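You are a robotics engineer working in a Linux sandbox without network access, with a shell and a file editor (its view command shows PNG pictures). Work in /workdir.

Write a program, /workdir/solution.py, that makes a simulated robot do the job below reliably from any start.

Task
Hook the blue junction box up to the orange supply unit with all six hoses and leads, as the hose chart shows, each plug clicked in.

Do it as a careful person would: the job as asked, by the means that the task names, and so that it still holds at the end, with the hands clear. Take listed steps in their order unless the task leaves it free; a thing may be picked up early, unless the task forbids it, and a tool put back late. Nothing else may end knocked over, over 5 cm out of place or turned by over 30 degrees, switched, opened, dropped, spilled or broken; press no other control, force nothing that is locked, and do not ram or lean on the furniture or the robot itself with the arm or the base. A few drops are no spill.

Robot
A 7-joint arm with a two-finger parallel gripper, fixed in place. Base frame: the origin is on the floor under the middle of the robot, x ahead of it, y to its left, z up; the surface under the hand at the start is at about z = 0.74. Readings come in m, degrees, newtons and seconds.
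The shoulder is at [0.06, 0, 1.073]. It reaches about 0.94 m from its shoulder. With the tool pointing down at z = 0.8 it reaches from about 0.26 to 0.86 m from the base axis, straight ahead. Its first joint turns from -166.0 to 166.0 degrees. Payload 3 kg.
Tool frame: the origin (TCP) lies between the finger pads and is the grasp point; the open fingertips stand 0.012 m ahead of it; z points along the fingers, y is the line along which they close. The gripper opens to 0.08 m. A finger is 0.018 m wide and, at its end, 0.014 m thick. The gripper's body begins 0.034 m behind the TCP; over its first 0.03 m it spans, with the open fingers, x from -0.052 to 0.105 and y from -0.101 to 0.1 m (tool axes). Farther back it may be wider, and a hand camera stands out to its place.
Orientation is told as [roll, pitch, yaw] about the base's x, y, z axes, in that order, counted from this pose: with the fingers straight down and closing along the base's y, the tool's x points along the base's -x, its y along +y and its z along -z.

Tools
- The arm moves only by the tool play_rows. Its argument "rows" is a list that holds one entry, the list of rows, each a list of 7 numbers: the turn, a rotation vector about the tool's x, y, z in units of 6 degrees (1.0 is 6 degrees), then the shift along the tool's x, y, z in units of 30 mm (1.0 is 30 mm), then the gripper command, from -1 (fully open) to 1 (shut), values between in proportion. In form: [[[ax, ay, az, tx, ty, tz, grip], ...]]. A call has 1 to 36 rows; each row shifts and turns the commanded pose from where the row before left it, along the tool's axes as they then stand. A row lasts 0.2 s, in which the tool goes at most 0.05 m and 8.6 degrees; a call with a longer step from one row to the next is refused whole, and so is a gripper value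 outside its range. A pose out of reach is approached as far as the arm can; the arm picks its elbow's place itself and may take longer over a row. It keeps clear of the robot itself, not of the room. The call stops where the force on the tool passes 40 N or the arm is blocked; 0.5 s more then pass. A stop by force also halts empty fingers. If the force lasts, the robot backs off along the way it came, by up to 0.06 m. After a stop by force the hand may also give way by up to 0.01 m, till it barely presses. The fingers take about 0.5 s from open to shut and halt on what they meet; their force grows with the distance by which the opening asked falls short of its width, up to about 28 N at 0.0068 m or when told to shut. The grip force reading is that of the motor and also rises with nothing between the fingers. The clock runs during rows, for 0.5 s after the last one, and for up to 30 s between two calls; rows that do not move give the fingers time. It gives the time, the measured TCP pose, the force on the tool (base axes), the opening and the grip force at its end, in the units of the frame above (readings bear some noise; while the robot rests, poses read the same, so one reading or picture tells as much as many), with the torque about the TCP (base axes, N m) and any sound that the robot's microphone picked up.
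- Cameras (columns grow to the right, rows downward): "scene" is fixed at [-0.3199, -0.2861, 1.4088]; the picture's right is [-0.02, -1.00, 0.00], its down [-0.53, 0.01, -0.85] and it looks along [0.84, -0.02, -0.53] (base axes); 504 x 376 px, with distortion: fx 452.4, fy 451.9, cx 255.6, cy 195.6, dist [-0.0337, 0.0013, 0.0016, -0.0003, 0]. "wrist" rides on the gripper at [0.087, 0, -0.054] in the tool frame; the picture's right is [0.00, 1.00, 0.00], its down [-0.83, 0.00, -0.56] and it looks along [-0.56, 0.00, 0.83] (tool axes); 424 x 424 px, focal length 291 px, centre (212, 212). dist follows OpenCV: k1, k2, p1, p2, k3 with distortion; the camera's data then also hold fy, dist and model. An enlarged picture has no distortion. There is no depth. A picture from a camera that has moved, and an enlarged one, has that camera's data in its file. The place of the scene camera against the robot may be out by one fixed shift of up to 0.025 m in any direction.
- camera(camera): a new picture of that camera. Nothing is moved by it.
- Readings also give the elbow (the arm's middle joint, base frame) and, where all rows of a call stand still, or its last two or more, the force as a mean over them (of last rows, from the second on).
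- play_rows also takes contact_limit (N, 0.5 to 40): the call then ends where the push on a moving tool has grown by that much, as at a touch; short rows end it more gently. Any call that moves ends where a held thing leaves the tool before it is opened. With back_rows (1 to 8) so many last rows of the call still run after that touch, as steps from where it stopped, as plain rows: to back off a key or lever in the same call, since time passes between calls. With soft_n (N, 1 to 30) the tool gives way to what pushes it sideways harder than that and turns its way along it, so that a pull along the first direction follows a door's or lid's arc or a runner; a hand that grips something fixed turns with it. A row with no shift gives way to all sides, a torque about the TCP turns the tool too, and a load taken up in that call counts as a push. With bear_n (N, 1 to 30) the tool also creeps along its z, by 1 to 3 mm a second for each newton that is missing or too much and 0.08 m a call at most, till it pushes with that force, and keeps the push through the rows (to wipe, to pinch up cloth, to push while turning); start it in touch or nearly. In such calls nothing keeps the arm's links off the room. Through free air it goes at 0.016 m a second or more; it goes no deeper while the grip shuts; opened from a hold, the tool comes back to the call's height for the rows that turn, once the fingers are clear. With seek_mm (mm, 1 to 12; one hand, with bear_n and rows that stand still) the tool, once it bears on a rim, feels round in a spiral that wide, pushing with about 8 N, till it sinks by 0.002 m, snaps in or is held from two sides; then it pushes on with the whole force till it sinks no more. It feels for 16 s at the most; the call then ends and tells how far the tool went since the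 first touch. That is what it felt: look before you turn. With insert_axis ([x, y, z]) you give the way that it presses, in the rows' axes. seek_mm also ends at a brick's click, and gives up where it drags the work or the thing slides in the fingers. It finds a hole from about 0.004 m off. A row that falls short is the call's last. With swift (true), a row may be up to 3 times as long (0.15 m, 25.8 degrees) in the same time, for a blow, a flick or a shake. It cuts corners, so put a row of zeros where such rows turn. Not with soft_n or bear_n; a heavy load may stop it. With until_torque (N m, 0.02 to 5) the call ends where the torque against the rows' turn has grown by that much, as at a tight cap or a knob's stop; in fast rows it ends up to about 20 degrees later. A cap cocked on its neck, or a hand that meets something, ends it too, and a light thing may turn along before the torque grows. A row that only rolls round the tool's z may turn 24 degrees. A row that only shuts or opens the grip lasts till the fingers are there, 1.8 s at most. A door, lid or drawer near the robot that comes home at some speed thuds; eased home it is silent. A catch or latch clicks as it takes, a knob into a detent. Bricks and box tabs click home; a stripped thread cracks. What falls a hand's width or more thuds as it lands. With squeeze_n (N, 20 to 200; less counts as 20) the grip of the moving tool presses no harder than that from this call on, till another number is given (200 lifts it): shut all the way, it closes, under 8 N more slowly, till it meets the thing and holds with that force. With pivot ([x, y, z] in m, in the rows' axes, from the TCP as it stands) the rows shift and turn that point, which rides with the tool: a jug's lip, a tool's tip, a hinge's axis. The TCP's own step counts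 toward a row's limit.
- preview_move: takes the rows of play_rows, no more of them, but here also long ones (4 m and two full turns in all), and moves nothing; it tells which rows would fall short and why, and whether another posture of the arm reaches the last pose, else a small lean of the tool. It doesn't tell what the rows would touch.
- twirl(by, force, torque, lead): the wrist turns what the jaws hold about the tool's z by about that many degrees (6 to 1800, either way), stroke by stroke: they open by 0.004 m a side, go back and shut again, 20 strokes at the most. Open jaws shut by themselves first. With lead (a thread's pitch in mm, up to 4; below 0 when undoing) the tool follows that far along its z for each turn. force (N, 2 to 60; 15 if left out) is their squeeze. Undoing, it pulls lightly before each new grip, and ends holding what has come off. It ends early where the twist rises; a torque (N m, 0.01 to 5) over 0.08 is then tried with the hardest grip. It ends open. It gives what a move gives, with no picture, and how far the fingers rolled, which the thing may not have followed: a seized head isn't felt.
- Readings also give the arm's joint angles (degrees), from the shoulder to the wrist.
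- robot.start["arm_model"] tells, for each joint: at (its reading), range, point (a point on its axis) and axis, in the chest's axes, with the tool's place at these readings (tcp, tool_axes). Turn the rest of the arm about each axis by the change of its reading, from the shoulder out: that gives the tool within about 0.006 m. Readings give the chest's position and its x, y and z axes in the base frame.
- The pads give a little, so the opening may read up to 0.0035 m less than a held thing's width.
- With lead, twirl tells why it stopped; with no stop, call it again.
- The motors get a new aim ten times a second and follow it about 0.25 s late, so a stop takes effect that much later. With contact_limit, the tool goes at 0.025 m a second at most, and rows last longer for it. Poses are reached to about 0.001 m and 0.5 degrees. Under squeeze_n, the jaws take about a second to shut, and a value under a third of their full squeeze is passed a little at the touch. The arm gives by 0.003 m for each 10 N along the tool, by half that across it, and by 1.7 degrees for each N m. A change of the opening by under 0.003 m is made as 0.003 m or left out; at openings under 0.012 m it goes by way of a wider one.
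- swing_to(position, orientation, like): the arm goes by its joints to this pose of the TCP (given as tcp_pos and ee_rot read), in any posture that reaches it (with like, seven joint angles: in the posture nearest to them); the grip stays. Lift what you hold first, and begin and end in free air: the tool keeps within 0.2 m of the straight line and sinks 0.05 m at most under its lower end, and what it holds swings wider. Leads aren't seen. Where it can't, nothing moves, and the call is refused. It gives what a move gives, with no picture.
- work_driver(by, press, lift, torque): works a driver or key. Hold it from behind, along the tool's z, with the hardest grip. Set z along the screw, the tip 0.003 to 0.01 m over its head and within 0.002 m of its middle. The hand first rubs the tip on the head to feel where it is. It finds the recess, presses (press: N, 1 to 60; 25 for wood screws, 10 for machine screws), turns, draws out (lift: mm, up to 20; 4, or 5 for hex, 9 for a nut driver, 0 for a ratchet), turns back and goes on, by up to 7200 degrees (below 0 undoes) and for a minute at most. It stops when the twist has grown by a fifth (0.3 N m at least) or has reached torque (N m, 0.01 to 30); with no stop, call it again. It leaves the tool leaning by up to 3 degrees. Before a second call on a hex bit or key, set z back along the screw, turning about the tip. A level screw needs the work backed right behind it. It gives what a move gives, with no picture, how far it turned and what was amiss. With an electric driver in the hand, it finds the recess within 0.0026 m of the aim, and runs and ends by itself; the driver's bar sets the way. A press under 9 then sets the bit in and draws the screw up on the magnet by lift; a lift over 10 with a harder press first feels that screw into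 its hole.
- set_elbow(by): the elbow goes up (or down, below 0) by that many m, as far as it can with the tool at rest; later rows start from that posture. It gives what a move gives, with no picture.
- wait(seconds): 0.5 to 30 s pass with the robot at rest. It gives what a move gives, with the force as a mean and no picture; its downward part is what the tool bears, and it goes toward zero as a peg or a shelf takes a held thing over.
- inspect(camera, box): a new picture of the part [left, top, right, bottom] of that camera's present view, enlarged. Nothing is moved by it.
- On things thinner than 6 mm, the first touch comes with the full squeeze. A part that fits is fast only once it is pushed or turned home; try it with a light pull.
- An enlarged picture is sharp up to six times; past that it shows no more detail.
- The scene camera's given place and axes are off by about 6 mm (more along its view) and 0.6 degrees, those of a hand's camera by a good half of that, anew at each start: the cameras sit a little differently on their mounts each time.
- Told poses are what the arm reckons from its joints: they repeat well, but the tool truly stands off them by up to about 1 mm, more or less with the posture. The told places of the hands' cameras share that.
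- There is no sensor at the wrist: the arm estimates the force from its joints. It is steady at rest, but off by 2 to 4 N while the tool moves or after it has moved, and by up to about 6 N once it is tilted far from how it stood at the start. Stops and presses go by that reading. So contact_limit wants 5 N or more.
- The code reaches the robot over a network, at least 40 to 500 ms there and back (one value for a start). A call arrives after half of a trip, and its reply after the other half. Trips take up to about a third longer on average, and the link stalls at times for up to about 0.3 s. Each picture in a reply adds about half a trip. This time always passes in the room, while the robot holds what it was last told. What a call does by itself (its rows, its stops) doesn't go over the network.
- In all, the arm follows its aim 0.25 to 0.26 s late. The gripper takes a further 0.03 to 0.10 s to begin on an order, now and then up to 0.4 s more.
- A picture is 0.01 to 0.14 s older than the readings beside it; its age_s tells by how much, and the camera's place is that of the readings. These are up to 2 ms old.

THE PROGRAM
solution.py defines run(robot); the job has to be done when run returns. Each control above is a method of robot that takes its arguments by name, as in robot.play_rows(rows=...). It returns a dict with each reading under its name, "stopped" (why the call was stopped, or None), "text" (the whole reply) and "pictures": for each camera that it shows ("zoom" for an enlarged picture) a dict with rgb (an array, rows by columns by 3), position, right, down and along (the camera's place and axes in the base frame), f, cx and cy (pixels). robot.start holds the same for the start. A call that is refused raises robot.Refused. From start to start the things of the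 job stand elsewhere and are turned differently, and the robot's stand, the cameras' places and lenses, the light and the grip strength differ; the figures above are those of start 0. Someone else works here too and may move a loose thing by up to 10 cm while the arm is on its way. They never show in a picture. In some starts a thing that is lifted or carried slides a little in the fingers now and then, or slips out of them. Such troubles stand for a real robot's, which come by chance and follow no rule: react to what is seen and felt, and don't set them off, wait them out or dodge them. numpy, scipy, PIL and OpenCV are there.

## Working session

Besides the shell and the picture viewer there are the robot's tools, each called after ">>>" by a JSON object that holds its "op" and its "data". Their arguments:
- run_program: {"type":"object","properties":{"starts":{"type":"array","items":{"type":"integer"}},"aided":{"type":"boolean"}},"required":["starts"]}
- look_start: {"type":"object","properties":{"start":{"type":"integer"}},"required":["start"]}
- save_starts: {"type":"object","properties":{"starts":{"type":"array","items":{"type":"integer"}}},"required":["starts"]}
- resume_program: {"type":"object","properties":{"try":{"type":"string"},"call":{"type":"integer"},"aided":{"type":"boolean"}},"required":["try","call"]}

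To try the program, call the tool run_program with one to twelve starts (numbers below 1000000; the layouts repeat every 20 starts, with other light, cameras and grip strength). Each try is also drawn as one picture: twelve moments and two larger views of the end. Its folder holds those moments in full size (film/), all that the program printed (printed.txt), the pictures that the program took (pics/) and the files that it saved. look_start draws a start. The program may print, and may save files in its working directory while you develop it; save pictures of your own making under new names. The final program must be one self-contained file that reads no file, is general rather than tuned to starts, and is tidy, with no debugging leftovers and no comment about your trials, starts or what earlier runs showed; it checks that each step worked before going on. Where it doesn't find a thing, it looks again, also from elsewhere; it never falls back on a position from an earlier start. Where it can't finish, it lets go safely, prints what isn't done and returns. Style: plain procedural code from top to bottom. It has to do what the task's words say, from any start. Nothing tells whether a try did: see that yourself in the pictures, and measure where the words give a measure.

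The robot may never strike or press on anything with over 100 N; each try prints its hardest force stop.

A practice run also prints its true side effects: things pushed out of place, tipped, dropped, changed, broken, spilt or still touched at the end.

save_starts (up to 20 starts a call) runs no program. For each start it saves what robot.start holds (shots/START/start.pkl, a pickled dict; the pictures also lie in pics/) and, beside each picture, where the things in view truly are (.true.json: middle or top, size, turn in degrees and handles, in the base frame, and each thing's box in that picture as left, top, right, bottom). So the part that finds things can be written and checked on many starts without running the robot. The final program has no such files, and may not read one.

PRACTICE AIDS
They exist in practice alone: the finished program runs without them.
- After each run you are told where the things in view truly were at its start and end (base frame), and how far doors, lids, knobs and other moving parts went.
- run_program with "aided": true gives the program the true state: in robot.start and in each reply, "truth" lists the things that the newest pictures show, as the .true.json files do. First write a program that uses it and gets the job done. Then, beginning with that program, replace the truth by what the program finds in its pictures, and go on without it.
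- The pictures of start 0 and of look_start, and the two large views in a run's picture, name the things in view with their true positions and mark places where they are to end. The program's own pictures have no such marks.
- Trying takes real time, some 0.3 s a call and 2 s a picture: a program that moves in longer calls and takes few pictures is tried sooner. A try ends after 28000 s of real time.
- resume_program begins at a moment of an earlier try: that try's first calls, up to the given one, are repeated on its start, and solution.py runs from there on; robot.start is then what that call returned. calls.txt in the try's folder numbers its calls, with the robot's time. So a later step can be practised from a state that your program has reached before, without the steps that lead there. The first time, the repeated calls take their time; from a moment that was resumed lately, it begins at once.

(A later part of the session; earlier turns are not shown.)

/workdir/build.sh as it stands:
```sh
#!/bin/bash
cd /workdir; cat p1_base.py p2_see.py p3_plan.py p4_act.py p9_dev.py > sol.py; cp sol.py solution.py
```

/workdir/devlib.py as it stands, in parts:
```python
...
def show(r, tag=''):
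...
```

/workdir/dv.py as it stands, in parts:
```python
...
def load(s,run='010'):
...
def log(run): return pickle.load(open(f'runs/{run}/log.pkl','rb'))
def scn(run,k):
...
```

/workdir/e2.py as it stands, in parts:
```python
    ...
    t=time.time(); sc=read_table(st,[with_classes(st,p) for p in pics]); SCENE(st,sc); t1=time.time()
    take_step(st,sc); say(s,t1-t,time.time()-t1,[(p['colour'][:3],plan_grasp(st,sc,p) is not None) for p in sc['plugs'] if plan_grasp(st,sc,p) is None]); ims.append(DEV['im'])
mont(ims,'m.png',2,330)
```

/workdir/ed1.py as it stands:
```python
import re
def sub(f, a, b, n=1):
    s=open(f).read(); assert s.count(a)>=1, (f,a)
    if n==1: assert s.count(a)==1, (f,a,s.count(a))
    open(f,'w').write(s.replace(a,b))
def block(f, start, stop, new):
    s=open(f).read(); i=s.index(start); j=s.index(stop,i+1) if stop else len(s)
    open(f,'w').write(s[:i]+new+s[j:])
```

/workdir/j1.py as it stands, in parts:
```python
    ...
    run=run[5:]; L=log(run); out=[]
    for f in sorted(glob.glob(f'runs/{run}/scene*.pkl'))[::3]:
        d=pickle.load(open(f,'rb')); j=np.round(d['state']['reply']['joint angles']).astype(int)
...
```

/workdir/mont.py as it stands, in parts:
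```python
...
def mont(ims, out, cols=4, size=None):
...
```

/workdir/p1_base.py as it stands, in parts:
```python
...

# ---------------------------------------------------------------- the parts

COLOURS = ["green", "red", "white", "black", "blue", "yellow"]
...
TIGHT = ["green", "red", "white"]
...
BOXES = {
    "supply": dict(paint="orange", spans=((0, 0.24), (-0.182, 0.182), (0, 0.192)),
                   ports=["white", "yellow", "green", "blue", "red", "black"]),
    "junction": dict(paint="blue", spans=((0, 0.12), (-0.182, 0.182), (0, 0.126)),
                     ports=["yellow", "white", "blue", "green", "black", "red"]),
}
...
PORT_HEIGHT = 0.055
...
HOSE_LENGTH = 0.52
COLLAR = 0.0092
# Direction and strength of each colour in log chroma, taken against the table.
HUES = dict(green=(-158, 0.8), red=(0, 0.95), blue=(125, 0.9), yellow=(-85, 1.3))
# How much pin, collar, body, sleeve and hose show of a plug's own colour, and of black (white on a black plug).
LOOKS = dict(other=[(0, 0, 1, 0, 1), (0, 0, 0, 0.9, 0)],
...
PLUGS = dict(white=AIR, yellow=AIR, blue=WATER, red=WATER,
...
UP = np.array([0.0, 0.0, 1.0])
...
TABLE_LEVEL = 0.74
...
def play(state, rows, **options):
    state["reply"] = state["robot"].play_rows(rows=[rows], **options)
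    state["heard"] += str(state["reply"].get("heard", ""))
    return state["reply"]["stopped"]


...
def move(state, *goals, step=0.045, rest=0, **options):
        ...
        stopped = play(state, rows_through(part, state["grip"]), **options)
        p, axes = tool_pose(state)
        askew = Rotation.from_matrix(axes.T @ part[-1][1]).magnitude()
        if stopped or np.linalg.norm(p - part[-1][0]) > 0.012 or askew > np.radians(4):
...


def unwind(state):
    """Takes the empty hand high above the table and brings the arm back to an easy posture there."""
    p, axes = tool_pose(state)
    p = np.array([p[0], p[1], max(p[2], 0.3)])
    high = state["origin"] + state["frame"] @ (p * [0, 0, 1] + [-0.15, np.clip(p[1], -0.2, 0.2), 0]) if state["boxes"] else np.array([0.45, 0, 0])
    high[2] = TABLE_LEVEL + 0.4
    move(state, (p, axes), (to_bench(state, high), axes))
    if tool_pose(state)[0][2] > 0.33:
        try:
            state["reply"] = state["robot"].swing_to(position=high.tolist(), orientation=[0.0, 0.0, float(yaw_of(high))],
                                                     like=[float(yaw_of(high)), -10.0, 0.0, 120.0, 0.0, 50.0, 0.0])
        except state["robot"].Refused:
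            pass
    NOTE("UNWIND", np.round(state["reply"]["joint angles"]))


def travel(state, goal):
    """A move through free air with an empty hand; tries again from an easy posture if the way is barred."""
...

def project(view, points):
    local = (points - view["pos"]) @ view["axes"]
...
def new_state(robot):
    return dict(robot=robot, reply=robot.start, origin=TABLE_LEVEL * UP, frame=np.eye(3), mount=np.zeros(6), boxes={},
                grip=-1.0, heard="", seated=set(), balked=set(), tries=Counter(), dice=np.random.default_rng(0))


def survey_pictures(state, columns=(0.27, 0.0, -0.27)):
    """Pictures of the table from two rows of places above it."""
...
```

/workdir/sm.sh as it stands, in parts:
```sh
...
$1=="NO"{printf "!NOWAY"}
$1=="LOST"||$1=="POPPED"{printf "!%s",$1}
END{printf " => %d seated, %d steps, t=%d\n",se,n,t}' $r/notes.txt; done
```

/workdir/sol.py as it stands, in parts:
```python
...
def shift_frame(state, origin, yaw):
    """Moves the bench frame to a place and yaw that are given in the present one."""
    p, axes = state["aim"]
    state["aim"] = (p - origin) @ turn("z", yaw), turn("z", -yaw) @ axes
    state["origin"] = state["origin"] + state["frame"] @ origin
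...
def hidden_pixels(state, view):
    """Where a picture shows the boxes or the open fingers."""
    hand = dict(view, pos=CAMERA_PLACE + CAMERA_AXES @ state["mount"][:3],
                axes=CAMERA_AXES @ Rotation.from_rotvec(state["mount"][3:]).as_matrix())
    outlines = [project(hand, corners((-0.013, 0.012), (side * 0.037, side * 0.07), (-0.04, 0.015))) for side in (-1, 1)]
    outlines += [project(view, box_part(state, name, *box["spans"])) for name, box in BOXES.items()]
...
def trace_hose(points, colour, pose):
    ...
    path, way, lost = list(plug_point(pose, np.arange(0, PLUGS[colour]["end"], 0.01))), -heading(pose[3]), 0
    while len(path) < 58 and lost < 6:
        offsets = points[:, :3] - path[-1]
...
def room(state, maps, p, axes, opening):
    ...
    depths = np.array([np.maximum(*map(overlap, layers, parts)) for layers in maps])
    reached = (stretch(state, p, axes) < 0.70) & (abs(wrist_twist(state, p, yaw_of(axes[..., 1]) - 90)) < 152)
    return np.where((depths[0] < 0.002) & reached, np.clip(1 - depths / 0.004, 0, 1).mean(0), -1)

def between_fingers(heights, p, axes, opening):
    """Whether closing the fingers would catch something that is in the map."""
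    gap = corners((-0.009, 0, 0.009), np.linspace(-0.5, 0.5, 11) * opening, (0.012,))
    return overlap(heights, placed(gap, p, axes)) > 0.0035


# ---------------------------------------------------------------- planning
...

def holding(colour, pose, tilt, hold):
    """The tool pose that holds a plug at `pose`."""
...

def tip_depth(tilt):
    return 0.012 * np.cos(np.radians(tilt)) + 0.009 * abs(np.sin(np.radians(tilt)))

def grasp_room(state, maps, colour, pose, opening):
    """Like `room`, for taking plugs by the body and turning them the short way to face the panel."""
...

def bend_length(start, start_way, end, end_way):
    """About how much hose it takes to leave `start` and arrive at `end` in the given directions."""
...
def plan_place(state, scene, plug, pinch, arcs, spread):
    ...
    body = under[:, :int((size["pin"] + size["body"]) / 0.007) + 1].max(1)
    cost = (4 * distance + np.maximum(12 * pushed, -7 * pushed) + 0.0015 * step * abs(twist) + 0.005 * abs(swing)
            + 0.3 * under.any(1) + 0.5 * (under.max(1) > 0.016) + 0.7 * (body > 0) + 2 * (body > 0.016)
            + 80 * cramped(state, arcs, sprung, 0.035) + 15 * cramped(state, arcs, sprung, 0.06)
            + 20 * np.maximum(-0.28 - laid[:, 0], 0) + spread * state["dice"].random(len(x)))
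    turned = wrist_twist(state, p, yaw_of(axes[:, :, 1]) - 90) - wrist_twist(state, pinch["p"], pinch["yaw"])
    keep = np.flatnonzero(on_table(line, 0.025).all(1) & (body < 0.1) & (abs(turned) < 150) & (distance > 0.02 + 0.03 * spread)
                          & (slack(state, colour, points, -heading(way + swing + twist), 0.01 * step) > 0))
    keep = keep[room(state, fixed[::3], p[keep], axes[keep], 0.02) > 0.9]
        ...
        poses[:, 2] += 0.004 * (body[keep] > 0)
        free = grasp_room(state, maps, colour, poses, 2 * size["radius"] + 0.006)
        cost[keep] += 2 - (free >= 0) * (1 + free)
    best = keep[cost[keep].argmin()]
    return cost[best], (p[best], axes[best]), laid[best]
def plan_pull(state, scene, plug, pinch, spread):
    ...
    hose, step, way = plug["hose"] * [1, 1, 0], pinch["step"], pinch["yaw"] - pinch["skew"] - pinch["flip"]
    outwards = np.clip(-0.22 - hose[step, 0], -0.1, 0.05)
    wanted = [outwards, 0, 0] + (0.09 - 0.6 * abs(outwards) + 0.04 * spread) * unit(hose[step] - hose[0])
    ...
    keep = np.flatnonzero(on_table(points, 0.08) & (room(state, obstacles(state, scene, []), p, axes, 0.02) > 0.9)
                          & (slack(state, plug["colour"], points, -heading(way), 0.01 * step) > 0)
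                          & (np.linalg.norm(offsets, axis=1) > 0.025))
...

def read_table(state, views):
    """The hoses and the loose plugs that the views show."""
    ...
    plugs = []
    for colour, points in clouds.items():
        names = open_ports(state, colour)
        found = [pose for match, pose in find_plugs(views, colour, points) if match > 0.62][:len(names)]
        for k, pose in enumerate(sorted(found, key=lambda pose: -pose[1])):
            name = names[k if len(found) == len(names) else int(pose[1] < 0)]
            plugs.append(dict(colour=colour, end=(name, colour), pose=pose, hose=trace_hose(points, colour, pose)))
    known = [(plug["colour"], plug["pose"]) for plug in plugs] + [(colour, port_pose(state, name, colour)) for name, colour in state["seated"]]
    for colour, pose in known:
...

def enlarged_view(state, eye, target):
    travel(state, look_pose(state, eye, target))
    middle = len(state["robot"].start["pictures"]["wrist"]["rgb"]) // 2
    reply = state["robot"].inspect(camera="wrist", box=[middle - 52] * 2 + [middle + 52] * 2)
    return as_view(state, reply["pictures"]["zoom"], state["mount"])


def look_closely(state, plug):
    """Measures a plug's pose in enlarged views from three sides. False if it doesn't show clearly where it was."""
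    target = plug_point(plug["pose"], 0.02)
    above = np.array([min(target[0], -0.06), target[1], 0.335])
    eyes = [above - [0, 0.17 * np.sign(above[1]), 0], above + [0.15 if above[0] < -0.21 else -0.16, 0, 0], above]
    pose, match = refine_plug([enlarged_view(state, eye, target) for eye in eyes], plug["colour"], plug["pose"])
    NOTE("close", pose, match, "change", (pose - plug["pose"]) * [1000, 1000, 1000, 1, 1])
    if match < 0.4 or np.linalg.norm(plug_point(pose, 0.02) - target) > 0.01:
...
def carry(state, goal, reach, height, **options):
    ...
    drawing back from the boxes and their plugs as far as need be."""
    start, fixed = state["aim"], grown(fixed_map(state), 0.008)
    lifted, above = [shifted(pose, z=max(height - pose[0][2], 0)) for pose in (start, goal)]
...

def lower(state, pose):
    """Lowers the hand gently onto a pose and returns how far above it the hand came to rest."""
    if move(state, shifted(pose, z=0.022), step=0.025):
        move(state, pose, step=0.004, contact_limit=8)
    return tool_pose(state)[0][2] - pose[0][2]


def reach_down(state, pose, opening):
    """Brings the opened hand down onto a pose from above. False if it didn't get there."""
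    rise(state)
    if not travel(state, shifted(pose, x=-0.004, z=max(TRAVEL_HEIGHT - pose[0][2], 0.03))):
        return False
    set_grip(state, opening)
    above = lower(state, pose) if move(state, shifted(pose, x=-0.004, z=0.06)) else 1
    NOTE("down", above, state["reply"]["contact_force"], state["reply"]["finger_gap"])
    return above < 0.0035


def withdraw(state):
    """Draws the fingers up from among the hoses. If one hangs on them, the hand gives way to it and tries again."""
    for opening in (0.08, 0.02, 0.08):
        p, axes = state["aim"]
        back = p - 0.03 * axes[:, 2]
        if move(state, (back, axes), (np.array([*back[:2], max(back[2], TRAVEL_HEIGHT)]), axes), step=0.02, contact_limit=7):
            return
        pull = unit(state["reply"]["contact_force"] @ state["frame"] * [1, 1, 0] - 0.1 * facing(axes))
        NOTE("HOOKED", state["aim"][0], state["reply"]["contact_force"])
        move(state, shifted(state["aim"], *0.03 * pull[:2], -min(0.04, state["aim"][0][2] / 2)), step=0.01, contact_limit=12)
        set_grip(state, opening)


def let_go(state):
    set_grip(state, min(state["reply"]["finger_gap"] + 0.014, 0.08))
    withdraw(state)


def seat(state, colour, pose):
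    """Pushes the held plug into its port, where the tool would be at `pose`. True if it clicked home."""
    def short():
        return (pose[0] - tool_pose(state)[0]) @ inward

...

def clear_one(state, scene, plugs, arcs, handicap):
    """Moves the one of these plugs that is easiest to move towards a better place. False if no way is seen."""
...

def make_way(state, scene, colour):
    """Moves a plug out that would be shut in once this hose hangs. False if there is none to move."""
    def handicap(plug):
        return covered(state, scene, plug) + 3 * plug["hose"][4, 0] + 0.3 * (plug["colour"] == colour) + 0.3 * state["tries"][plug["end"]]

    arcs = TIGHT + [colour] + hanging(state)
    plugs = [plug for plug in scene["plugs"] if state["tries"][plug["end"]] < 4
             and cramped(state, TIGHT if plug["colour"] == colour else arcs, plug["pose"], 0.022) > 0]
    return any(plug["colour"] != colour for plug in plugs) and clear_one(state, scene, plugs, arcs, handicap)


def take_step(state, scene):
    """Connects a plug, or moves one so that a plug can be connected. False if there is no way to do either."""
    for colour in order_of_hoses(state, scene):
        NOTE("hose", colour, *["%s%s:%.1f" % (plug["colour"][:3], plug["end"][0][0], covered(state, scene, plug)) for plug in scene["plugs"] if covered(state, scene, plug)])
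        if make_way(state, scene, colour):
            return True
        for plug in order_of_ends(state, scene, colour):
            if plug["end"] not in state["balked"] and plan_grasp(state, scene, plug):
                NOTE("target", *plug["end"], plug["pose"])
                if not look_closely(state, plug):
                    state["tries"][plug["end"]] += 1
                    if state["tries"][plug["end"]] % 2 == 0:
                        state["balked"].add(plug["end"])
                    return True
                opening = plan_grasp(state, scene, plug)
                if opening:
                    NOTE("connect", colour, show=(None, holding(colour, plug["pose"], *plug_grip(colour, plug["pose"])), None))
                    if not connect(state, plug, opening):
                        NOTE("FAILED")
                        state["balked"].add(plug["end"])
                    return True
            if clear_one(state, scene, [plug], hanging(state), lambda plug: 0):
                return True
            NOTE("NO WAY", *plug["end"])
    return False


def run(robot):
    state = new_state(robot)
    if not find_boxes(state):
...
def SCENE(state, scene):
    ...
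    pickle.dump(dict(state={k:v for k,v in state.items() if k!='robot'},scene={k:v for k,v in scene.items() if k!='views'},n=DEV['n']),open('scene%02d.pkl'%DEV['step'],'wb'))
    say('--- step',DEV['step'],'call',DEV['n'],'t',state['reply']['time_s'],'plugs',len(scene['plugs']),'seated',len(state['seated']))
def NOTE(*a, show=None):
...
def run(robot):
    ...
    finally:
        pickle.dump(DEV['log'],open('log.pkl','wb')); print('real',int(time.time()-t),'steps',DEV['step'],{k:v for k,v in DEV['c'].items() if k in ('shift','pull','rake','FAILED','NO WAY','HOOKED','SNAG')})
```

```bash
cd /workdir && cat > ed2.py <<'E'
from ed1 import *
f='p1_base.py'
block(f,'def unwind(','def travel(','''def unwind(state):
    """Takes the empty hand high above the table and brings the arm back to an easy posture there."""
    p, axes = tool_pose(state)
    yaw = float(yaw_of(state["origin"]))
    high = 0.5 * heading(yaw) + (TABLE_LEVEL + 0.4) * UP
    move(state, (p + 0.3 * (to_bench(state, high) - p) * [1, 1, 0] + max(0.38 - p[2], 0) * UP, axes))
    if tool_pose(state)[0][2] > 0.3:
        try:
            state["reply"] = state["robot"].swing_to(position=high.tolist(), orientation=[0, 0, yaw], like=[yaw, -10, 0, 120, 0, 50, 0])
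        except state["robot"].Refused:
            pass
    NOTE("UNWIND", np.round(state["reply"]["joint angles"]))


''')
f='p3_plan.py'
block(f,'def between_fingers(','# ------------------------------------------------------','''def between_fingers(heights, p, axes, opening):
    """How far something in the map stands up between the fingertips."""
    return overlap(heights, placed(corners((-0.009, 0, 0.009), np.linspace(-0.5, 0.5, 11) * opening, (0.012,)), p, axes))


''')
sub(f,'yaw_of(axes[..., 1]) - 90)) < 152)','yaw_of(axes[..., 1]) - 90)) < 158)')
block(f,'def holding(','def tip_depth','''def holding(colour, pose, floor):
    """The tool pose that holds a plug at `pose`, with the fingertips no lower than `floor`."""
    yaw, pitch, (tilt, hold) = pose[..., 3], pose[..., 4], plug_grip(colour, pose)
    p = pose[..., :3] - hold[..., None] * heading(yaw, pitch) + PLUGS[colour]["rise"] * heading(yaw, pitch + 90)
    p[..., 2] = np.maximum(p[..., 2], tip_depth(tilt + pitch) + floor)
    return p, hand_axes(yaw, tilt + pitch)


''')
block(f,'def grasp_room(','def bend_length','''def grasp_room(state, maps, colour, pose, opening, floor):
    """Like `room`, for taking plugs by the body and turning them the short way to face the panel."""
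    p, axes = holding(colour, pose, floor)
    short_way = abs(wrist_twist(state, p, 0) - wrap(pose[..., 3])) < 158
    on_body = plug_grip(colour, pose)[1] < PLUGS[colour]["body"] + 0.001
    return np.where(short_way & on_body, room(state, maps, p, axes, opening), -1)


def plan_grasp(state, scene, plug):
    """The best opening and fingertip height for taking a plug by its body, or None if there is no room."""
    colour, pose = plug["colour"], plug["pose"]
    maps = obstacles(state, dict(scene, plugs=[other for other in scene["plugs"] if other is not plug]))
    others = obstacles(state, scene, all_but(colour))[0][0]
    options = []
    for opening, floor in itertools.product(2 * PLUGS[colour]["radius"] + np.array([0.005, 0.008, 0.012]), (DEEP, SHALLOW)):
        free = grasp_room(state, maps, colour, pose, opening, floor)
        if free >= 0 and between_fingers(others, *holding(colour, pose, floor), opening) < 0.002:
            options.append((free + 20 * opening - 0.45 * (floor == SHALLOW), opening, floor))
    return max(options)[1:] if options else None


def plan_pinches(state, scene, plug, first, last, spread):
    """Ways to take a plug's hose between the fingertips, from `first` to `last` cm behind the collar and the
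    best first; `spread` shuffles them. The hand may stand askew to the hose, to come closer to the panels."""
    colour, hose, size = plug["colour"], plug["hose"], PLUGS[plug["colour"]]
    maps = obstacles(state, scene)
    own = height_map(plug_point(plug["pose"], np.arange(0, size["body"] - 0.004, CELL)), 0.004)
    others = np.maximum(obstacles(state, scene, all_but(colour))[0][0], own)
    steps, flips, tilts, depths = corners(range(first, min(len(hose) - 1, last + 1)), (0, 180), (8, 16, 25), (0.0053, 0.003)).reshape(-1, 4).T
    steps = steps.astype(int)
    p = hose[steps] * [1, 1, 0] + np.outer(np.maximum(hose[steps, 2] - depths, 0.0007) + tip_depth(tilts), UP)
    pinches = []
    for skew, berth in itertools.product((0, 20, -20, 35, -35, 48, -48, 58, -58, 65, -65), (0.004, 0.007)):
        opening = min(0.08, 2 * (size["hose"] + berth + 0.009 * abs(np.sin(np.radians(skew)))) / np.cos(np.radians(skew)))
        yaws = yaw_of(hose[steps - 1] - hose[steps + 1]) + skew + flips
        axes = hand_axes(yaws, tilts)
        needless = (abs(skew) > 35) & (steps > 14) & (p[:, 0] < -0.1)
        free = np.where(needless | (between_fingers(others, p, axes, opening) > 0.001), -1, room(state, maps, p, axes, opening))
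        cost = (0.15 * (steps - first) + 0.006 * abs(skew) + 0.01 * tilts + 0.001 * flips - free - 60 * berth - 150 * depths
                + 0.8 + spread * state["dice"].random(len(steps)))
        pinches += [dict(cost=cost[k], step=steps[k], p=p[k], yaw=yaws[k], skew=skew, tilt=tilts[k], flip=flips[k], opening=opening)
                    for k in np.flatnonzero(free >= 0)]
    return sorted(pinches, key=lambda pinch: pinch["cost"])


''')
sub(f,'np.maximum(12 * pushed, -7 * pushed)','np.maximum(25 * pushed, -7 * pushed)')
sub(f,'+ 20 * np.maximum(-0.28 - laid[:, 0], 0) +','+ 20 * np.maximum(-0.28 - laid[:, 0], 0) + 10 * np.maximum(-0.2 - laid[:, 0], 0)\n            +')
sub(f,'''        free = grasp_room(state, maps, colour, poses, 2 * size["radius"] + 0.006)
        cost[keep] += 2 - (free >= 0) * (1 + free)
''','''        free = np.array([grasp_room(state, maps, colour, poses, 2 * size["radius"] + 0.006, floor) for floor in (DEEP, SHALLOW)])
        cost[keep] += 2 - np.max((free >= 0) * (1 + free) * [[1], [0.7]], 0)
''')
sub(f,'np.clip(-0.22 - hose[step, 0], -0.1, 0.05)','np.clip(-0.22 - hose[step, 0], -0.1, 0.0)')
f='p4_act.py'
sub(f,'''    known = [(plug''','''    for colour, points in clouds.items():
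        points[points[:, 2] < 0.007, 2] = PLUGS[colour]["hose"]
    for plug in plugs:
        plug["hose"] = trace_hose(clouds[plug["colour"]], plug["colour"], plug["pose"])
    known = [(plug''')
sub(f,', pose=pose, hose=trace_hose(points, colour, pose)))',', pose=pose))')
block(f,'def enlarged_view(','def look_closely','''def enlarged_view(state, eye, target):
    travel(state, look_pose(state, eye, target))
    p, axes = tool_pose(state)
    picture = state["robot"].start["pictures"]["wrist"]
    view = dict(as_view(state, picture, state["mount"]), **hand_camera(state, p, axes))
    middle = np.clip(project(view, target), 52, len(picture["rgb"]) - 52).round()
    reply = state["robot"].inspect(camera="wrist", box=[*(middle - 52).astype(int).tolist(), *(middle + 52).astype(int).tolist()])
    return as_view(state, reply["pictures"]["zoom"], state["mount"])


''')
sub('p2_see.py','''    hand = dict(view, pos=CAMERA_PLACE + CAMERA_AXES @ state["mount"][:3],
                axes=CAMERA_AXES @ Rotation.from_rotvec(state["mount"][3:]).as_matrix())
''','''    hand = dict(view, **hand_camera(state, np.zeros(3), np.eye(3)))
''')
sub('p1_base.py','def project(view','''def hand_camera(state, p, axes):
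    """Where the hand camera is at a tool pose."""
    return dict(pos=p + axes @ (CAMERA_PLACE + CAMERA_AXES @ state["mount"][:3]),
                axes=axes @ CAMERA_AXES @ Rotation.from_rotvec(state["mount"][3:]).as_matrix())


def project(view''')
block(f,'def lower(','def clear_one','''def lower(state, pose):
    """Lowers the hand gently onto a pose and returns how far above it the hand came to rest."""
    if move(state, shifted(pose, z=0.022), step=0.025, rest=1):
        move(state, pose, step=0.004, contact_limit=8)
    return tool_pose(state)[0][2] - pose[0][2]


def reach_down(state, pose, opening):
    """Brings the opened hand down onto a pose from above and returns how far above it the hand came to rest."""
    for _ in range(2):
        rise(state)
        if not travel(state, shifted(pose, x=-0.004, z=max(TRAVEL_HEIGHT - pose[0][2], 0.03))):
            break
        set_grip(state, opening)
        if move(state, shifted(pose, x=-0.004, z=0.06)):
            lower(state, pose)
        NOTE("down", (tool_pose(state)[0] - pose[0]) * 1000, state["reply"]["contact_force"], state["reply"]["finger_gap"])
        if not fell_short(state):
            return tool_pose(state)[0][2] - pose[0][2]
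        withdraw(state)
        unwind(state)
    return np.inf


def withdraw(state):
    """Draws the fingers up from among the hoses. If one hangs on them, the hand gives way to it and tries again."""
    for opening in (0.08, 0.02, 0.08):
        p, axes = tool_pose(state)
        back = p - 0.03 * axes[:, 2]
        move(state, (back, axes), (np.array([*back[:2], max(back[2], TRAVEL_HEIGHT)]), axes), step=0.02, contact_limit=7)
        if not state["reply"]["stopped"]:
            return
        pull = unit(state["reply"]["contact_force"] @ state["frame"] * [1, 1, 0] - 0.1 * facing(axes))
        p, axes = tool_pose(state)
        NOTE("HOOKED", p, state["reply"]["contact_force"])
        move(state, shifted((p, axes), *0.03 * pull[:2], -min(0.04, p[2] / 2)), step=0.01, contact_limit=12)
        set_grip(state, opening)


def let_go(state):
    set_grip(state, min(state["reply"]["finger_gap"] + 0.014, 0.08))
    withdraw(state)


def seat(state, pose):
    """Pushes the held plug into its port, where the tool would be at `pose`. True if it clicked home."""
    def short():
        return (pose[0] - tool_pose(state)[0]) @ inward

    inward = facing(pose[1])
    state["heard"] = ""
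    move(state, (pose[0] + 0.004 * inward, pose[1]), step=0.002, contact_limit=8)
    NOTE("touch", short(), state["reply"]["contact_force"], state["reply"]["finger_gap"], state["heard"])
    for again in (False, True):
        if "snap" not in state["heard"] and (again or short() > LATCH_REACH):
            play(state, [[0.0] * 6 + [state["grip"]]] * 10, bear_n=26, seek_mm=7, insert_axis=(pose[1].T @ inward).tolist())
            NOTE("seek", (tool_pose(state)[0] - pose[0]) * 1000, state["reply"]["contact_force"], state["heard"])
        if "snap" not in state["heard"] and short() < LATCH_REACH:
            move(state, (tool_pose(state)[0] + (short() + 0.010) * inward, pose[1]), step=0.0012, contact_limit=26)
            NOTE("push", (tool_pose(state)[0] - pose[0]) * 1000, state["reply"]["contact_force"], state["heard"])
    push = -(state["reply"]["contact_force"] @ state["frame"] @ inward)
    if push > 6:
        move(state, shifted(tool_pose(state), x=-0.0003 * push))
    return "snap" in state["heard"]


def connect(state, plug, opening, floor):
    """Takes a plug by its body and clicks it into its port."""
    colour, size = plug["colour"], PLUGS[plug["colour"]]
    tilt, hold = plug_grip(colour, plug["pose"])
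    grasp = holding(colour, plug["pose"], floor)
    tips = grasp[0][2] - tip_depth(tilt + plug["pose"][4]) + reach_down(state, grasp, opening)
    if tips > plug_point(plug["pose"], hold)[2] - 0.0003:
        withdraw(state)
        return False
    offset = turn("zy", [-plug["pose"][3], plug["pose"][4]]) @ (tool_pose(state)[0] - plug["pose"][:3])
    gap = set_grip(state, 0)
    NOTE("grasp", gap, opening, tilt, hold, floor, offset * 1000)
    if abs(gap - 2 * size["radius"] + 0.002) > 0.003:
        let_go(state)
        return False
    port = port_pose(state, *plug["end"])
    for roll in (0, 5, -5, 10, -10, 15, -15):
        rolled = turn("xz", [roll, port[3]])
        pose = port[:3] + rolled @ (offset * [1, 0, 1]), rolled @ hand_axes(0, tilt)
        if stretch(state, *pose) < 0.70:
            break
    before = shifted(pose, x=-size["pin"] - 0.010)
    if (carry(state, before, hold + size["pin"], CARRY_HEIGHT) and move(state, before, step=0.015, rest=1)
            and move(state, before, rest=1) and state["reply"]["finger_gap"] > size["radius"] and seat(state, pose)):
        state["seated"].add(plug["end"])
        set_grip(state, 2 * size["radius"] + 0.012)
        p, axes = tool_pose(state)
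        move(state, (p - 0.04 * axes[:, 2], axes), step=0.02)
        return True
    if state["reply"]["finger_gap"] > 0.003:
        move(state, shifted(tool_pose(state), x=-0.025), step=0.01)
        carry(state, grasp, hold + size["pin"], CARRY_HEIGHT)
        lower(state, grasp)
    let_go(state)
    return False


def shift_hose(state, plug, pinch, goal):
    """Pinches a hose and lays it down at the goal, or back where it was if it doesn't follow freely."""
    start, size = (pinch["p"], hand_axes(pinch["yaw"], pinch["tilt"])), PLUGS[plug["colour"]]
    if reach_down(state, start, pinch["opening"]) > 0.0035:
        return withdraw(state)
    gap = set_grip(state, 0)
    NOTE("pinch", gap)
    if 0.002 < gap < 2 * size["hose"] + 0.002:
        reach = (0.01 * pinch["step"] + size["pin"]) * np.cos(np.radians(pinch["flip"])) * (pinch["step"] <= 12)
        height = PINCH_HEIGHT if pinch["step"] <= 10 or state["seated"] else 0.06
        if not carry(state, goal, reach, height, contact_limit=10) and state["reply"]["finger_gap"] > 0.002:
            NOTE("SNAG", tool_pose(state)[0], state["reply"]["contact_force"], state["reply"]["stopped"])
            goal = start
            carry(state, goal, reach, height, contact_limit=20)
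        if state["reply"]["finger_gap"] > 0.002:
            lower(state, goal)
    let_go(state)


def rake(state, pose):
    """Draws a hose away from the panel with one finger."""
    if reach_down(state, pose, 0.08) < 0.025:
        move(state, shifted(tool_pose(state), x=-0.05), step=0.004, contact_limit=15)
        NOTE("raked", state["reply"]["contact_force"])
        move(state, shifted(tool_pose(state), x=0.005))
    withdraw(state)


''')
sub(f,'''    p, axes = state["aim"]
    if p[2] < TRAVEL_HEIGHT:''','''    p, axes = tool_pose(state)
    if p[2] < TRAVEL_HEIGHT - 0.01:''')
sub(f,'start, fixed = state["aim"], grown','start, fixed = tool_pose(state), grown')
sub(f,'''                opening = plan_grasp(state, scene, plug)
                if opening:
                    NOTE("connect", colour, show=(None, holding(colour, plug["pose"], *plug_grip(colour, plug["pose"])), None))
                    if not connect(state, plug, opening):''','''                grasp = plan_grasp(state, scene, plug)
                if grasp:
                    NOTE("connect", colour, show=(None, holding(colour, plug["pose"], grasp[1]), None))
                    if not connect(state, plug, *grasp):''')
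sub('p1_base.py','COLLAR = 0.0092\n','COLLAR = 0.0092\n# A plug that is stopped this near home has met its latch; farther out it has met the rim of the port.\nLATCH_REACH = 0.0085\n')
sub('p9_dev.py',"'HOOKED','SNAG')","'HOOKED','SNAG','UNWIND')")
sub('sm.sh','$1=="LOST"||','$1=="UNWIND"||$1=="LOST"||')
E
python3 ed2.py && ./build.sh && grep -n '"aim"' sol.py; sed -i 's/plan_grasp(st,sc,p) is not None) for p in sc/plan_grasp(st,sc,p) is not None) for p in sc/' e2.py; time python3 e2.py 20 2 3 5 && cut -c1-220 v/notes.txt
```

```text
--- step 1 call 0 t 46.9 plugs 12 seated 0
  hose red
  plans supply green rake:2.45
  plans junction green rake:2.25
  plans supply red 21:1.16 rake:2.04
  plans junction red 9:0.18 7:0.10 15:0.79 15:0.75 rake:2.20
  shift red [ -0.0916  -0.2522   0.009  261.2252   0.    ] cost=-0.617 step=7 p=[-0.0816 -0.1835  0.0138] yaw=32.51 skew=-48 tilt=8 flip=180 opening=0.04988 to [-0.1496 -0.1685  0.0151] [ -0.1657  -0.236    0.009  256.10
20 2.0903689861297607 2.5574512481689453 [('gre', False), ('gre', False), ('red', False), ('red', False), ('whi', False)]
--- step 2 call 0 t 46.6 plugs 12 seated 0
  hose red
  plans supply green 14:0.17 9:0.10 15:0.89 16:0.87 rake:1.78
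  plans junction green 8:0.09 21:0.98 29:1.45 rake:1.70
  plans supply red rake:1.70
  plans junction red rake:2.16
  plans supply white 7:0.05 7:0.08 15:0.69 16:0.74
  plans junction white 7:-0.01 7:0.01 15:0.61 15:0.66
  shift white [ -0.1376  -0.2971   0.009  265.1902   0.    ] cost=-1.085 step=7 p=[-0.1316 -0.2275  0.0171] yaw=-98.02 skew=0 tilt=8 flip=0 opening=0.02 to [-0.1516 -0.2425  0.0151] [ -0.1276  -0.3081   0.009  290.2051  
2 1.6767652034759521 6.082201719284058 [('gre', False), ('gre', False), ('red', False), ('red', False), ('whi', False)]
--- step 3 call 0 t 35.6 plugs 12 seated 0
  hose white gres:0.4 redj:0.3 blaj:0.6
  plans supply green 7:0.11 34:1.65 16:0.82 rake:2.20
  plans junction green 23:1.15 29:1.52 rake:1.70
  plans supply red 7:-0.03 7:-0.01 15:0.60 15:0.66
  plans supply white 34:1.59 15:1.03 rake:1.64
  shift red [-0.1036  0.1954  0.009  82.9867  0.    ] cost=-1.005 step=7 p=[-0.1125  0.1264  0.0147] yaw=80.66 skew=0 tilt=16 flip=0 opening=0.02 to [-0.1565  0.1414  0.016 ] [-0.1631  0.2106  0.009  95.7767  0.    ]
3 1.7693617343902588 3.5883538722991943 [('gre', False), ('gre', False), ('whi', False), ('whi', False)]
--- step 4 call 0 t 40.2 plugs 12 seated 0
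  hose green whij:0.4 blus:0.4
  plans supply green 14:0.20 10:0.10 23:1.08 15:0.99 rake:1.66
  plans junction green 23:1.12 30:1.49 rake:1.76
  plans supply red 8:0.05 7:0.06 15:0.70 15:0.63
  plans junction red 7:-0.00 7:0.01 16:0.76 15:0.80
  shift red [ -0.111   -0.3314   0.009  270.6584   0.    ] cost=-0.965 step=7 p=[-0.1106 -0.2619  0.0138] yaw=-74.04 skew=20 tilt=8 flip=0 opening=0.02784 to [-0.1486 -0.2619  0.0151] [ -0.1263  -0.3277   0.009  289.6976
5 1.8610248565673828 5.183193683624268 [('gre', False), ('gre', False)]
real	0m29.886s
user	0m30.684s
sys	0m0.453s
```

```bash
cd /workdir && cat > k1.py <<'E'
import sys,glob
from dv import *
np.set_printoptions(precision=2)
res={}
for run in sys.argv[1:]:
    L=log(run)
    for f in sorted(glob.glob(f'runs/{run}/scene*.pkl'))[5::4]:
        d=pickle.load(open(f,'rb')); st=d['state']; n=d['n']
        pics=[L[i][2]['pictures']['wrist'] for i in range(max(n-25,0),n+1) if L[i][0]=='camera'][-6:]
        views=[as_view(st,p,st['mount']) for p in pics]
        for name in BOXES:
            for c in COLOURS:
                port=port_pose(st,name,c)
                vs=[v for v in views if np.all(abs(project(v,plug_point(port,0.03))-212)<190) and abs(v['pos'][1]-port[1])<0.25]
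                sh=[sharpened(v,port,0.0007) for v in vs]
                ds=np.arange(-0.003,0.016,0.0005)
                m=np.array([edge_match(sh,c,np.append(plug_point(port,x),port[3:])) for x in ds])
                res.setdefault((c,(name,c) in st['seated']),[]).append((ds[m.argmax()]*1000,m.max(),len(vs)))
for k in sorted(res):
    a=np.array(res[k]); print(k,len(a),'d',np.percentile(a[:,0],[0,5,50,95,100]),'m',np.percentile(a[:,1],[0,5,50,95,100]),a[:,2].min())
E
time python3 k1.py 015_start100 015_start102 015_start104 015_start105 015_start107 015_start109
```

```text
('black', False) 54 d [2.5 3.  5.  5.5 6.5] m [0.12 0.14 0.16 0.18 0.19] 2.0
('black', True) 24 d [-2.5  -2.   -0.25  0.5   1.  ] m [0.31 0.32 0.41 0.51 0.52] 2.0
('blue', False) 78 d [-3.    0.43  3.25 11.57 14.5 ] m [0.13 0.14 0.16 0.19 0.2 ] 4.0
('green', False) 18 d [3.   3.43 4.75 7.07 7.5 ] m [0.13 0.14 0.17 0.19 0.19] 3.0
('green', True) 60 d [-2.5  -1.52  0.    1.02  1.5 ] m [0.23 0.23 0.34 0.37 0.38] 3.0
('red', False) 31 d [ 0.5  1.   2.  10.  13. ] m [0.12 0.13 0.16 0.2  0.22] 2.0
('red', True) 47 d [-2.5 -1.5 -0.5  0.5  1. ] m [0.33 0.34 0.41 0.46 0.51] 2.0
('white', False) 36 d [ 4.5   4.88  7.    8.5  10.  ] m [0.15 0.16 0.18 0.23 0.24] 2.0
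('white', True) 42 d [-2.  -2.  -0.5  0.5  1.5] m [0.32 0.32 0.38 0.5  0.51] 2.0
('yellow', False) 65 d [1.5 1.6 4.5 8.  9.5] m [0.13 0.13 0.17 0.2  0.21] 2.0
('yellow', True) 13 d [-2.  -1.4  0.   0.7  1. ] m [0.31 0.35 0.46 0.52 0.52] 2.0
real	0m23.775s
user	0m22.910s
sys	0m0.925s
```

```bash
cd /workdir && cat > k2.py <<'E'
import sys,glob
from dv import *
np.set_printoptions(precision=3)
ims=[]
for a in sys.argv[1:]:
    run,k=a.split(':'); L=log(run); st,sc,n=scn(run,int(k))
    pics=[L[i][2]['pictures']['wrist'] for i in range(max(n-25,0),n+1) if L[i][0]=='camera'][-6:]
    views=[with_classes(st,p) for p in pics]
    for c in COLOURS:
        if sum(p['colour']==c for p in sc['plugs'])<len(open_ports(st,c)):
            found=find_plugs(views,c,hose_points(st,views,c))
            T=[to_bench(st,np.array(t['centre'])) for i in range(max(n-12,0),n+1) if isinstance(L[i][2],dict) for t in L[i][2].get('truth',[]) if t['name']==c+' plug']
            T=[t for t in T if all(np.linalg.norm(t-plug_point(p['pose'],0.02))>0.02 for p in sc['plugs'] if p['colour']==c) and t[2]<0.05]
            print(a,c,[(round(m,2),p.round(3).tolist()) for m,p in found],'true',T[-1:] )
            if T:
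                for v in sorted(views,key=lambda v:np.linalg.norm(project(v,T[-1])-212))[:2]:
                    x,y=project(v,T[-1]).astype(int).clip(50,373); ims.append(cv2.resize(v['rgb'][y-50:y+50,x-50:x+50,::-1],None,fx=2,fy=2,interpolation=cv2.INTER_CUBIC))
mont(ims,'v/m.png',6,200)
E
python3 k2.py 015_start107:10 015_start107:13 015_start105:14 015_start106:2 015_start108:6 015_start103:25
```

```text
015_start107:10 red [(np.float32(0.88), [-0.103, 0.06, 0.008, 325.286, -11.098])] true [array([-0.268,  0.581,  0.008])]
015_start107:13 red [(np.float32(0.88), [-0.223, -0.009, 0.011, 295.111, -5.179])] true [array([-0.27 ,  0.576,  0.008])]
015_start105:14 red [(np.float32(0.61), [0.02, -0.346, 0.01, 0.236, 8.211]), (np.float32(0.56), [-0.256, 0.106, 0.01, 84.852, 1.576])] true [array([-0.259,  0.087,  0.01 ])]
015_start106:2 white [(np.float32(0.88), [-0.153, 0.311, 0.012, 90.972, 3.26]), (np.float32(0.47), [-0.155, -0.27, 0.013, 95.081, 4.261])] true [array([-0.152, -0.291,  0.008])]
015_start108:6 red [(np.float32(0.9), [-0.192, 0.414, 0.008, 95.608, 0.576])] true [array([-0.17 , -0.186,  0.008])]
015_start103:25 blue [(np.float32(0.9), [-0.249, 0.269, 0.012, 83.27, 4.606])] true [array([-0.283, -0.335,  0.009])]
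```

View /workdir/v/m.png

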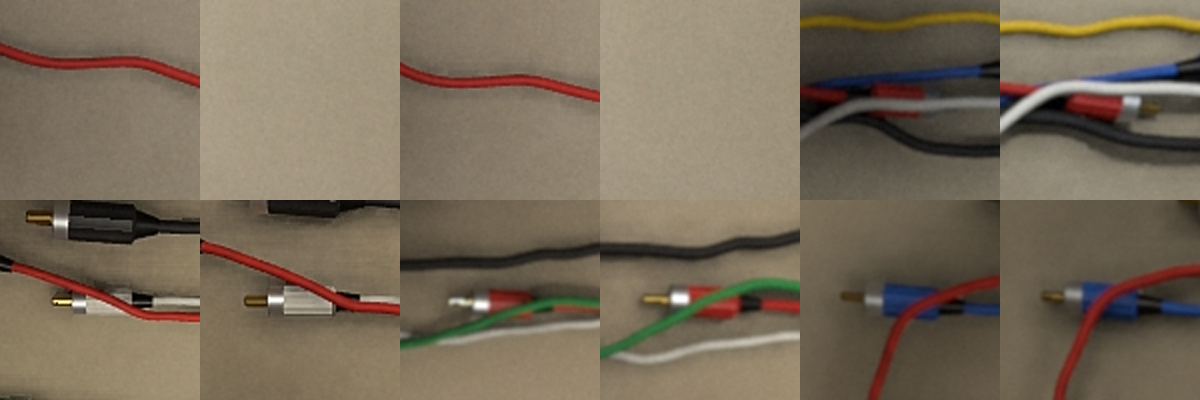

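```bash
cd /workdir && cat > ed2.py <<'E'
from ed1 import *
f='p4_act.py'
block(f,'def read_table(','def look_closely','''def loose_plugs(state, views, colour, points):
    """The loose plugs of one hose. For one that doesn't show, the farthest point to which the hose can
    be followed stands in; `hidden` tells how much of the hose is then not seen."""
    names, fixed = open_ports(state, colour), fixed_map(state)
    poses = [pose for match, pose in find_plugs(views, colour, points) if match > 0.62 and fixed[cells(pose)] < 0.1][:len(names)]
    points[points[:, 2] < 0.007, 2] = PLUGS[colour]["hose"]
    plugs = [dict(pose=pose, hose=trace_hose(points, colour, pose), hidden=0) for pose in poses]
    poses += [port_pose(state, name, colour) for name in BOXES if name not in names]
    if len(poses) == 1:
        hose = trace_hose(points, colour, poses[0])[::-1]
        if len(hose) > 20:
            pose = np.append(hose[0, :2], [PLUGS[colour]["radius"], yaw_of(hose[0] - hose[3]), 0])
            plugs.append(dict(pose=pose, hose=hose, hidden=0.64 - 0.01 * len(hose)))
    plugs.sort(key=lambda plug: -plug["pose"][1])
    return [dict(plug, colour=colour, end=(names[k if len(plugs) == len(names) else int(plug["pose"][1] < 0)], colour))
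            for k, plug in enumerate(plugs)]


def read_table(state, views):
    """The hoses and the loose plugs that the views show."""
    clouds = {colour: hose_points(state, views, colour) for colour in COLOURS}
    plugs = [plug for colour in COLOURS for plug in loose_plugs(state, views, colour, clouds[colour])]
    known = [(plug["colour"], plug["pose"]) for plug in plugs if not plug["hidden"]]
    for colour, pose in known + [(colour, port_pose(state, name, colour)) for name, colour in state["seated"]]:
        size = PLUGS[colour]
        line = plug_point(pose, np.arange(-size["pin"], size["end"] - 0.004, CELL))
        for other in {colour, "black", "white", "yellow"}:
            apart = cdist(clouds[other][:, :3] * [1, 1, 0.3], line * [1, 1, 0.3]).min(1)
            clouds[other] = clouds[other][apart > size["radius"] + 0.001]
    scene = dict(points=clouds, plugs=plugs)
    for plug in plugs:
        plug["pose"] = settled(scene, plug["colour"], plug["pose"])
    return scene


def survey(state):
    """Looks over the table, and again from farther out to the sides if a plug doesn't show."""
    rise(state)
    set_grip(state, 0.08)
    views = []
    for columns in ((0.27, 0.0, -0.27), (0.46, -0.46)):
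        views += [with_classes(state, picture) for picture in survey_pictures(state, columns)]
        scene = read_table(state, views)
        if sum(not plug["hidden"] for plug in scene["plugs"]) + len(state["seated"]) == len(ENDS):
            break
    return scene


def enlarged_view(state, target):
    """An enlarged view of a place from where the hand camera is."""
    picture = state["robot"].start["pictures"]["wrist"]
    view = dict(as_view(state, picture, state["mount"]), **hand_camera(state, *tool_pose(state)))
    middle = np.clip(project(view, target), 52, len(picture["rgb"]) - 52).round().astype(int)
    reply = state["robot"].inspect(camera="wrist", box=np.append(middle - 52, middle + 52).tolist())
    return as_view(state, reply["pictures"]["zoom"], state["mount"])


def plug_depths(state, name):
    """For each plug that was put into this box: how far it stands out from its seat, or None if it is gone."""
    ports = {colour: port_pose(state, name, colour) for colour in COLOURS if (name, colour) in state["seated"]}
    views, middle = {colour: [] for colour in ports}, np.append(state["boxes"][name][:2], PORT_HEIGHT)
    for offset in ([-0.08, 0.06, 0.28], [-0.16, -0.06, 0.28]) if ports else ():
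        travel(state, look_pose(state, middle + offset, middle - [0.03, 0, 0]))
        for colour, port in ports.items():
            views[colour].append(sharpened(enlarged_view(state, plug_point(port, 0.02)), port, 0.0005))
    depths, trials = {}, np.arange(-0.002, 0.018, 0.00025)
    for colour, port in ports.items():
        matches = [edge_match(views[colour], colour, np.append(plug_point(port, out), port[3:])) for out in trials]
        depths[colour] = trials[np.argmax(matches)] if max(matches) > 0.27 else None
        NOTE("depth", name, colour, trials[np.argmax(matches)] * 1000, max(matches), np.median(matches))
    return depths


''')
sub(f,'''    pose, match = refine_plug([enlarged_view(state, eye, target) for eye in eyes], plug["colour"], plug["pose"])
''','''    views = []
    for eye in eyes:
        travel(state, look_pose(state, eye, target))
        views.append(enlarged_view(state, target))
    pose, match = refine_plug(views, plug["colour"], plug["pose"])
''')
sub(f,'''        state["seated"].add(plug["end"])
        set_grip(state, 2 * size["radius"] + 0.012)
        p, axes = tool_pose(state)
        move(state, (p - 0.04 * axes[:, 2], axes), step=0.02)
        return True
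''','''        state["seated"].add(plug["end"])
        leave_port(state)
        return True
''')
sub(f,'def connect(','''def leave_port(state):
    set_grip(state, state["reply"]["finger_gap"] + 0.014)
    p, axes = tool_pose(state)
    move(state, (p - 0.04 * axes[:, 2], axes), step=0.02)
    rise(state)


def press_home(state, name, colour, out):
    """Takes a plug that stands out of its port and pushes it in."""
    port = port_pose(state, name, colour)
    pose = holding(colour, port, 0)
    if reach_down(state, shifted(pose, x=-out), 2 * PLUGS[colour]["radius"] + 0.012) > 0.004:
        return withdraw(state)
    set_grip(state, 0)
    seat(state, pose)
    leave_port(state)


def connect(''')
block(f,'def make_way(',None,'''def make_way(state, scene, colour):
    """Moves a plug that would be shut in once this hose hangs, or might be pushed off the table.
    False if there is none to move."""
    def in_danger(plug):
        return (cramped(state, TIGHT if plug["colour"] == colour else arcs, plug["pose"], 0.022) > 0
                or not on_table(plug["hose"][:6], 0.021).all())

    def handicap(plug):
        return covered(state, scene, plug) + 3 * plug["hose"][4, 0] + 0.3 * (plug["colour"] == colour) + 0.3 * state["tries"][plug["end"]]

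    arcs = TIGHT + [colour] + hanging(state)
    plugs = [plug for plug in scene["plugs"] if state["tries"][plug["end"]] < 4 and in_danger(plug)]
    return any(plug["colour"] != colour for plug in plugs) and clear_one(state, scene, plugs, arcs, handicap)


def take_step(state, scene):
    """Connects a plug, or moves one so that a plug can be connected. False if there is no way to do either."""
    for colour in order_of_hoses(state, scene):
        NOTE("hose", colour, *["%s%s:%.1f" % (plug["colour"][:3], plug["end"][0][0], covered(state, scene, plug)) for plug in scene["plugs"] if covered(state, scene, plug)])
        if make_way(state, scene, colour):
            return True
        for plug in order_of_ends(state, scene, colour):
            if plug["end"] not in state["balked"] and plan_grasp(state, scene, plug):
                NOTE("target", *plug["end"], plug["pose"])
                if not look_closely(state, plug):
                    state["tries"][plug["end"]] += 1
                    if state["tries"][plug["end"]] % 2 == 0:
                        state["balked"].add(plug["end"])
                    return True
                grasp = plan_grasp(state, scene, plug)
                if grasp:
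                    NOTE("connect", colour, show=(None, holding(colour, plug["pose"], grasp[1]), None))
                    if not connect(state, plug, *grasp):
                        NOTE("FAILED")
                        state["balked"].add(plug["end"])
                    return True
            if clear_one(state, scene, [plug], hanging(state), lambda plug: 0):
                return True
            NOTE("NO WAY", *plug["end"])
    return False


def check_ports(state):
    """Looks at the plugs that were put in, presses home those that stand out and writes off those that are gone."""
    state["popped"] = False
    rise(state)
    set_grip(state, 0.08)
    for name in BOXES:
        for last in (False, False, True):
            amiss = {colour: out for colour, out in plug_depths(state, name).items() if out is None or out > 0.0022}
            for colour, out in amiss.items():
                NOTE("POPPED", name, colour, out)
                if out is None or last:
                    state["seated"].remove((name, colour))
                else:
                    press_home(state, name, colour, out)
            if all(out is None for out in amiss.values()):
                break


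def connect_all(state):
    idle = 0
    for _ in range(MAX_STEPS):
        scene = survey(state)
        SCENE(state, scene)
        idle = 0 if take_step(state, scene) else idle + 1
        if idle:
            state["balked"].clear()
            state["tries"].update(ENDS)
        if idle or state["popped"] or len(state["seated"]) == len(ENDS):
            check_ports(state)
        if idle > 3 or len(state["seated"]) == len(ENDS):
            return


def run(robot):
    state = new_state(robot)
    if find_boxes(state):
        connect_all(state)
    else:
        print("The two boxes were not found.")
    rise(state)
    missing = [f"{colour} plug at the {name} box" for name, colour in ENDS if (name, colour) not in state["seated"]]
    print("Not connected: " + ", ".join(missing) if missing else "All six hoses are connected at both ends.")
''')
f='p1_base.py'
sub(f,'FOOT = ','ENDS = list(itertools.product(BOXES, COLOURS))\nFOOT = ')
sub(f,'''    state["heard"] += str(state["reply"].get("heard", ""))
''','''    state["heard"] += str(state["reply"].get("heard", ""))
    state["popped"] |= "pop" in str(state["reply"].get("heard", ""))
''')
sub(f,'heard="", seated','heard="", popped=False, seated')
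sub(f,'def survey_pictures(state, columns=(0.27, 0.0, -0.27)):','def survey_pictures(state, columns):')
sub('p2_see.py','len(path) < 58','len(path) < 63')
f='p3_plan.py'
sub(f,'''    colour, pose = plug["colour"], plug["pose"]
    maps = obstacles(state, dict''','''    colour, pose = plug["colour"], plug["pose"]
    if plug["hidden"]:
        return None
    maps = obstacles(state, dict''')
sub(f,'-heading(way + swing + twist), 0.01 * step) > 0','-heading(way + swing + twist), 0.01 * step + plug["hidden"]) > 0')
sub(f,'-heading(way), 0.01 * step) > 0','-heading(way), 0.01 * step + plug["hidden"]) > 0')
sub(f,'''        needless = (abs(skew) > 35) & (steps > 14) & (p[:, 0] < -0.1)
        free = np.where(needless | (between''','''        barred = (abs(skew) > 35) & (steps > 14) & (p[:, 0] < -0.1) | ~on_table(p)
        free = np.where(barred | (between''')
sub('p9_dev.py',"'plugs',len(scene['plugs'])","'plugs',sum(not p['hidden'] for p in scene['plugs'])")
sub('p9_dev.py',"        pickle.dump(DEV['log']","        say('--- step',DEV['step'],'call',DEV['n'],'t',DEV['state']['reply']['time_s'],'plugs',12-len(DEV['state']['seated']),'seated',len(DEV['state']['seated']))\n        pickle.dump(DEV['log']")
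E
python3 ed2.py && ./build.sh && cat > k3.py <<'E'
import sys,os
from dv import *
import sol
ims=[]
for a in sys.argv[1:]:
    run,k=a.split(':'); L=log(run); st,sc,n=scn(run,int(k))
    pics=[L[i][2]['pictures']['wrist'] for i in range(max(n-25,0),n+1) if L[i][0]=='camera'][-6:]
    sc=read_table(st,[with_classes(st,p) for p in pics])
    os.chdir('v'); SCENE(st,sc)
    for fn in ('connect','shift_hose','rake','look_closely'): setattr(sol,fn,lambda *a:True)
    for p in sc['plugs']:
        if p['hidden']: print(a,p['end'],p['pose'].round(3),p['hidden']); clear_one(st,sc,[p],hanging(st),lambda p:0)
    os.chdir('..'); ims.append(DEV['im'])
mont(ims,'v/m.png',2,260)
E
python3 k3.py 015_start107:10 015_start107:13 015_start105:14 015_start106:2 015_start108:6 015_start103:25
```

```text
015_start107:10 ('supply', 'red') [-0.278  0.511  0.009 73.496  0.   ] 0.08999999999999997
015_start107:13 ('supply', 'red') [-0.271  0.506  0.009 77.194  0.   ] 0.08999999999999997
015_start105:14 ('supply', 'red') [-0.262  0.093  0.009 89.601  0.   ] 0.010000000000000009
015_start106:2 ('junction', 'white') [ -0.152  -0.299   0.009 -84.982   0.   ] 0.010000000000000009
015_start108:6 ('junction', 'red') [  -0.174   -0.192    0.009 -105.561    0.   ] 0.010000000000000009
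015_start103:25 ('junction', 'blue') [  -0.288   -0.341    0.009 -104.35     0.   ] 0.010000000000000009
```

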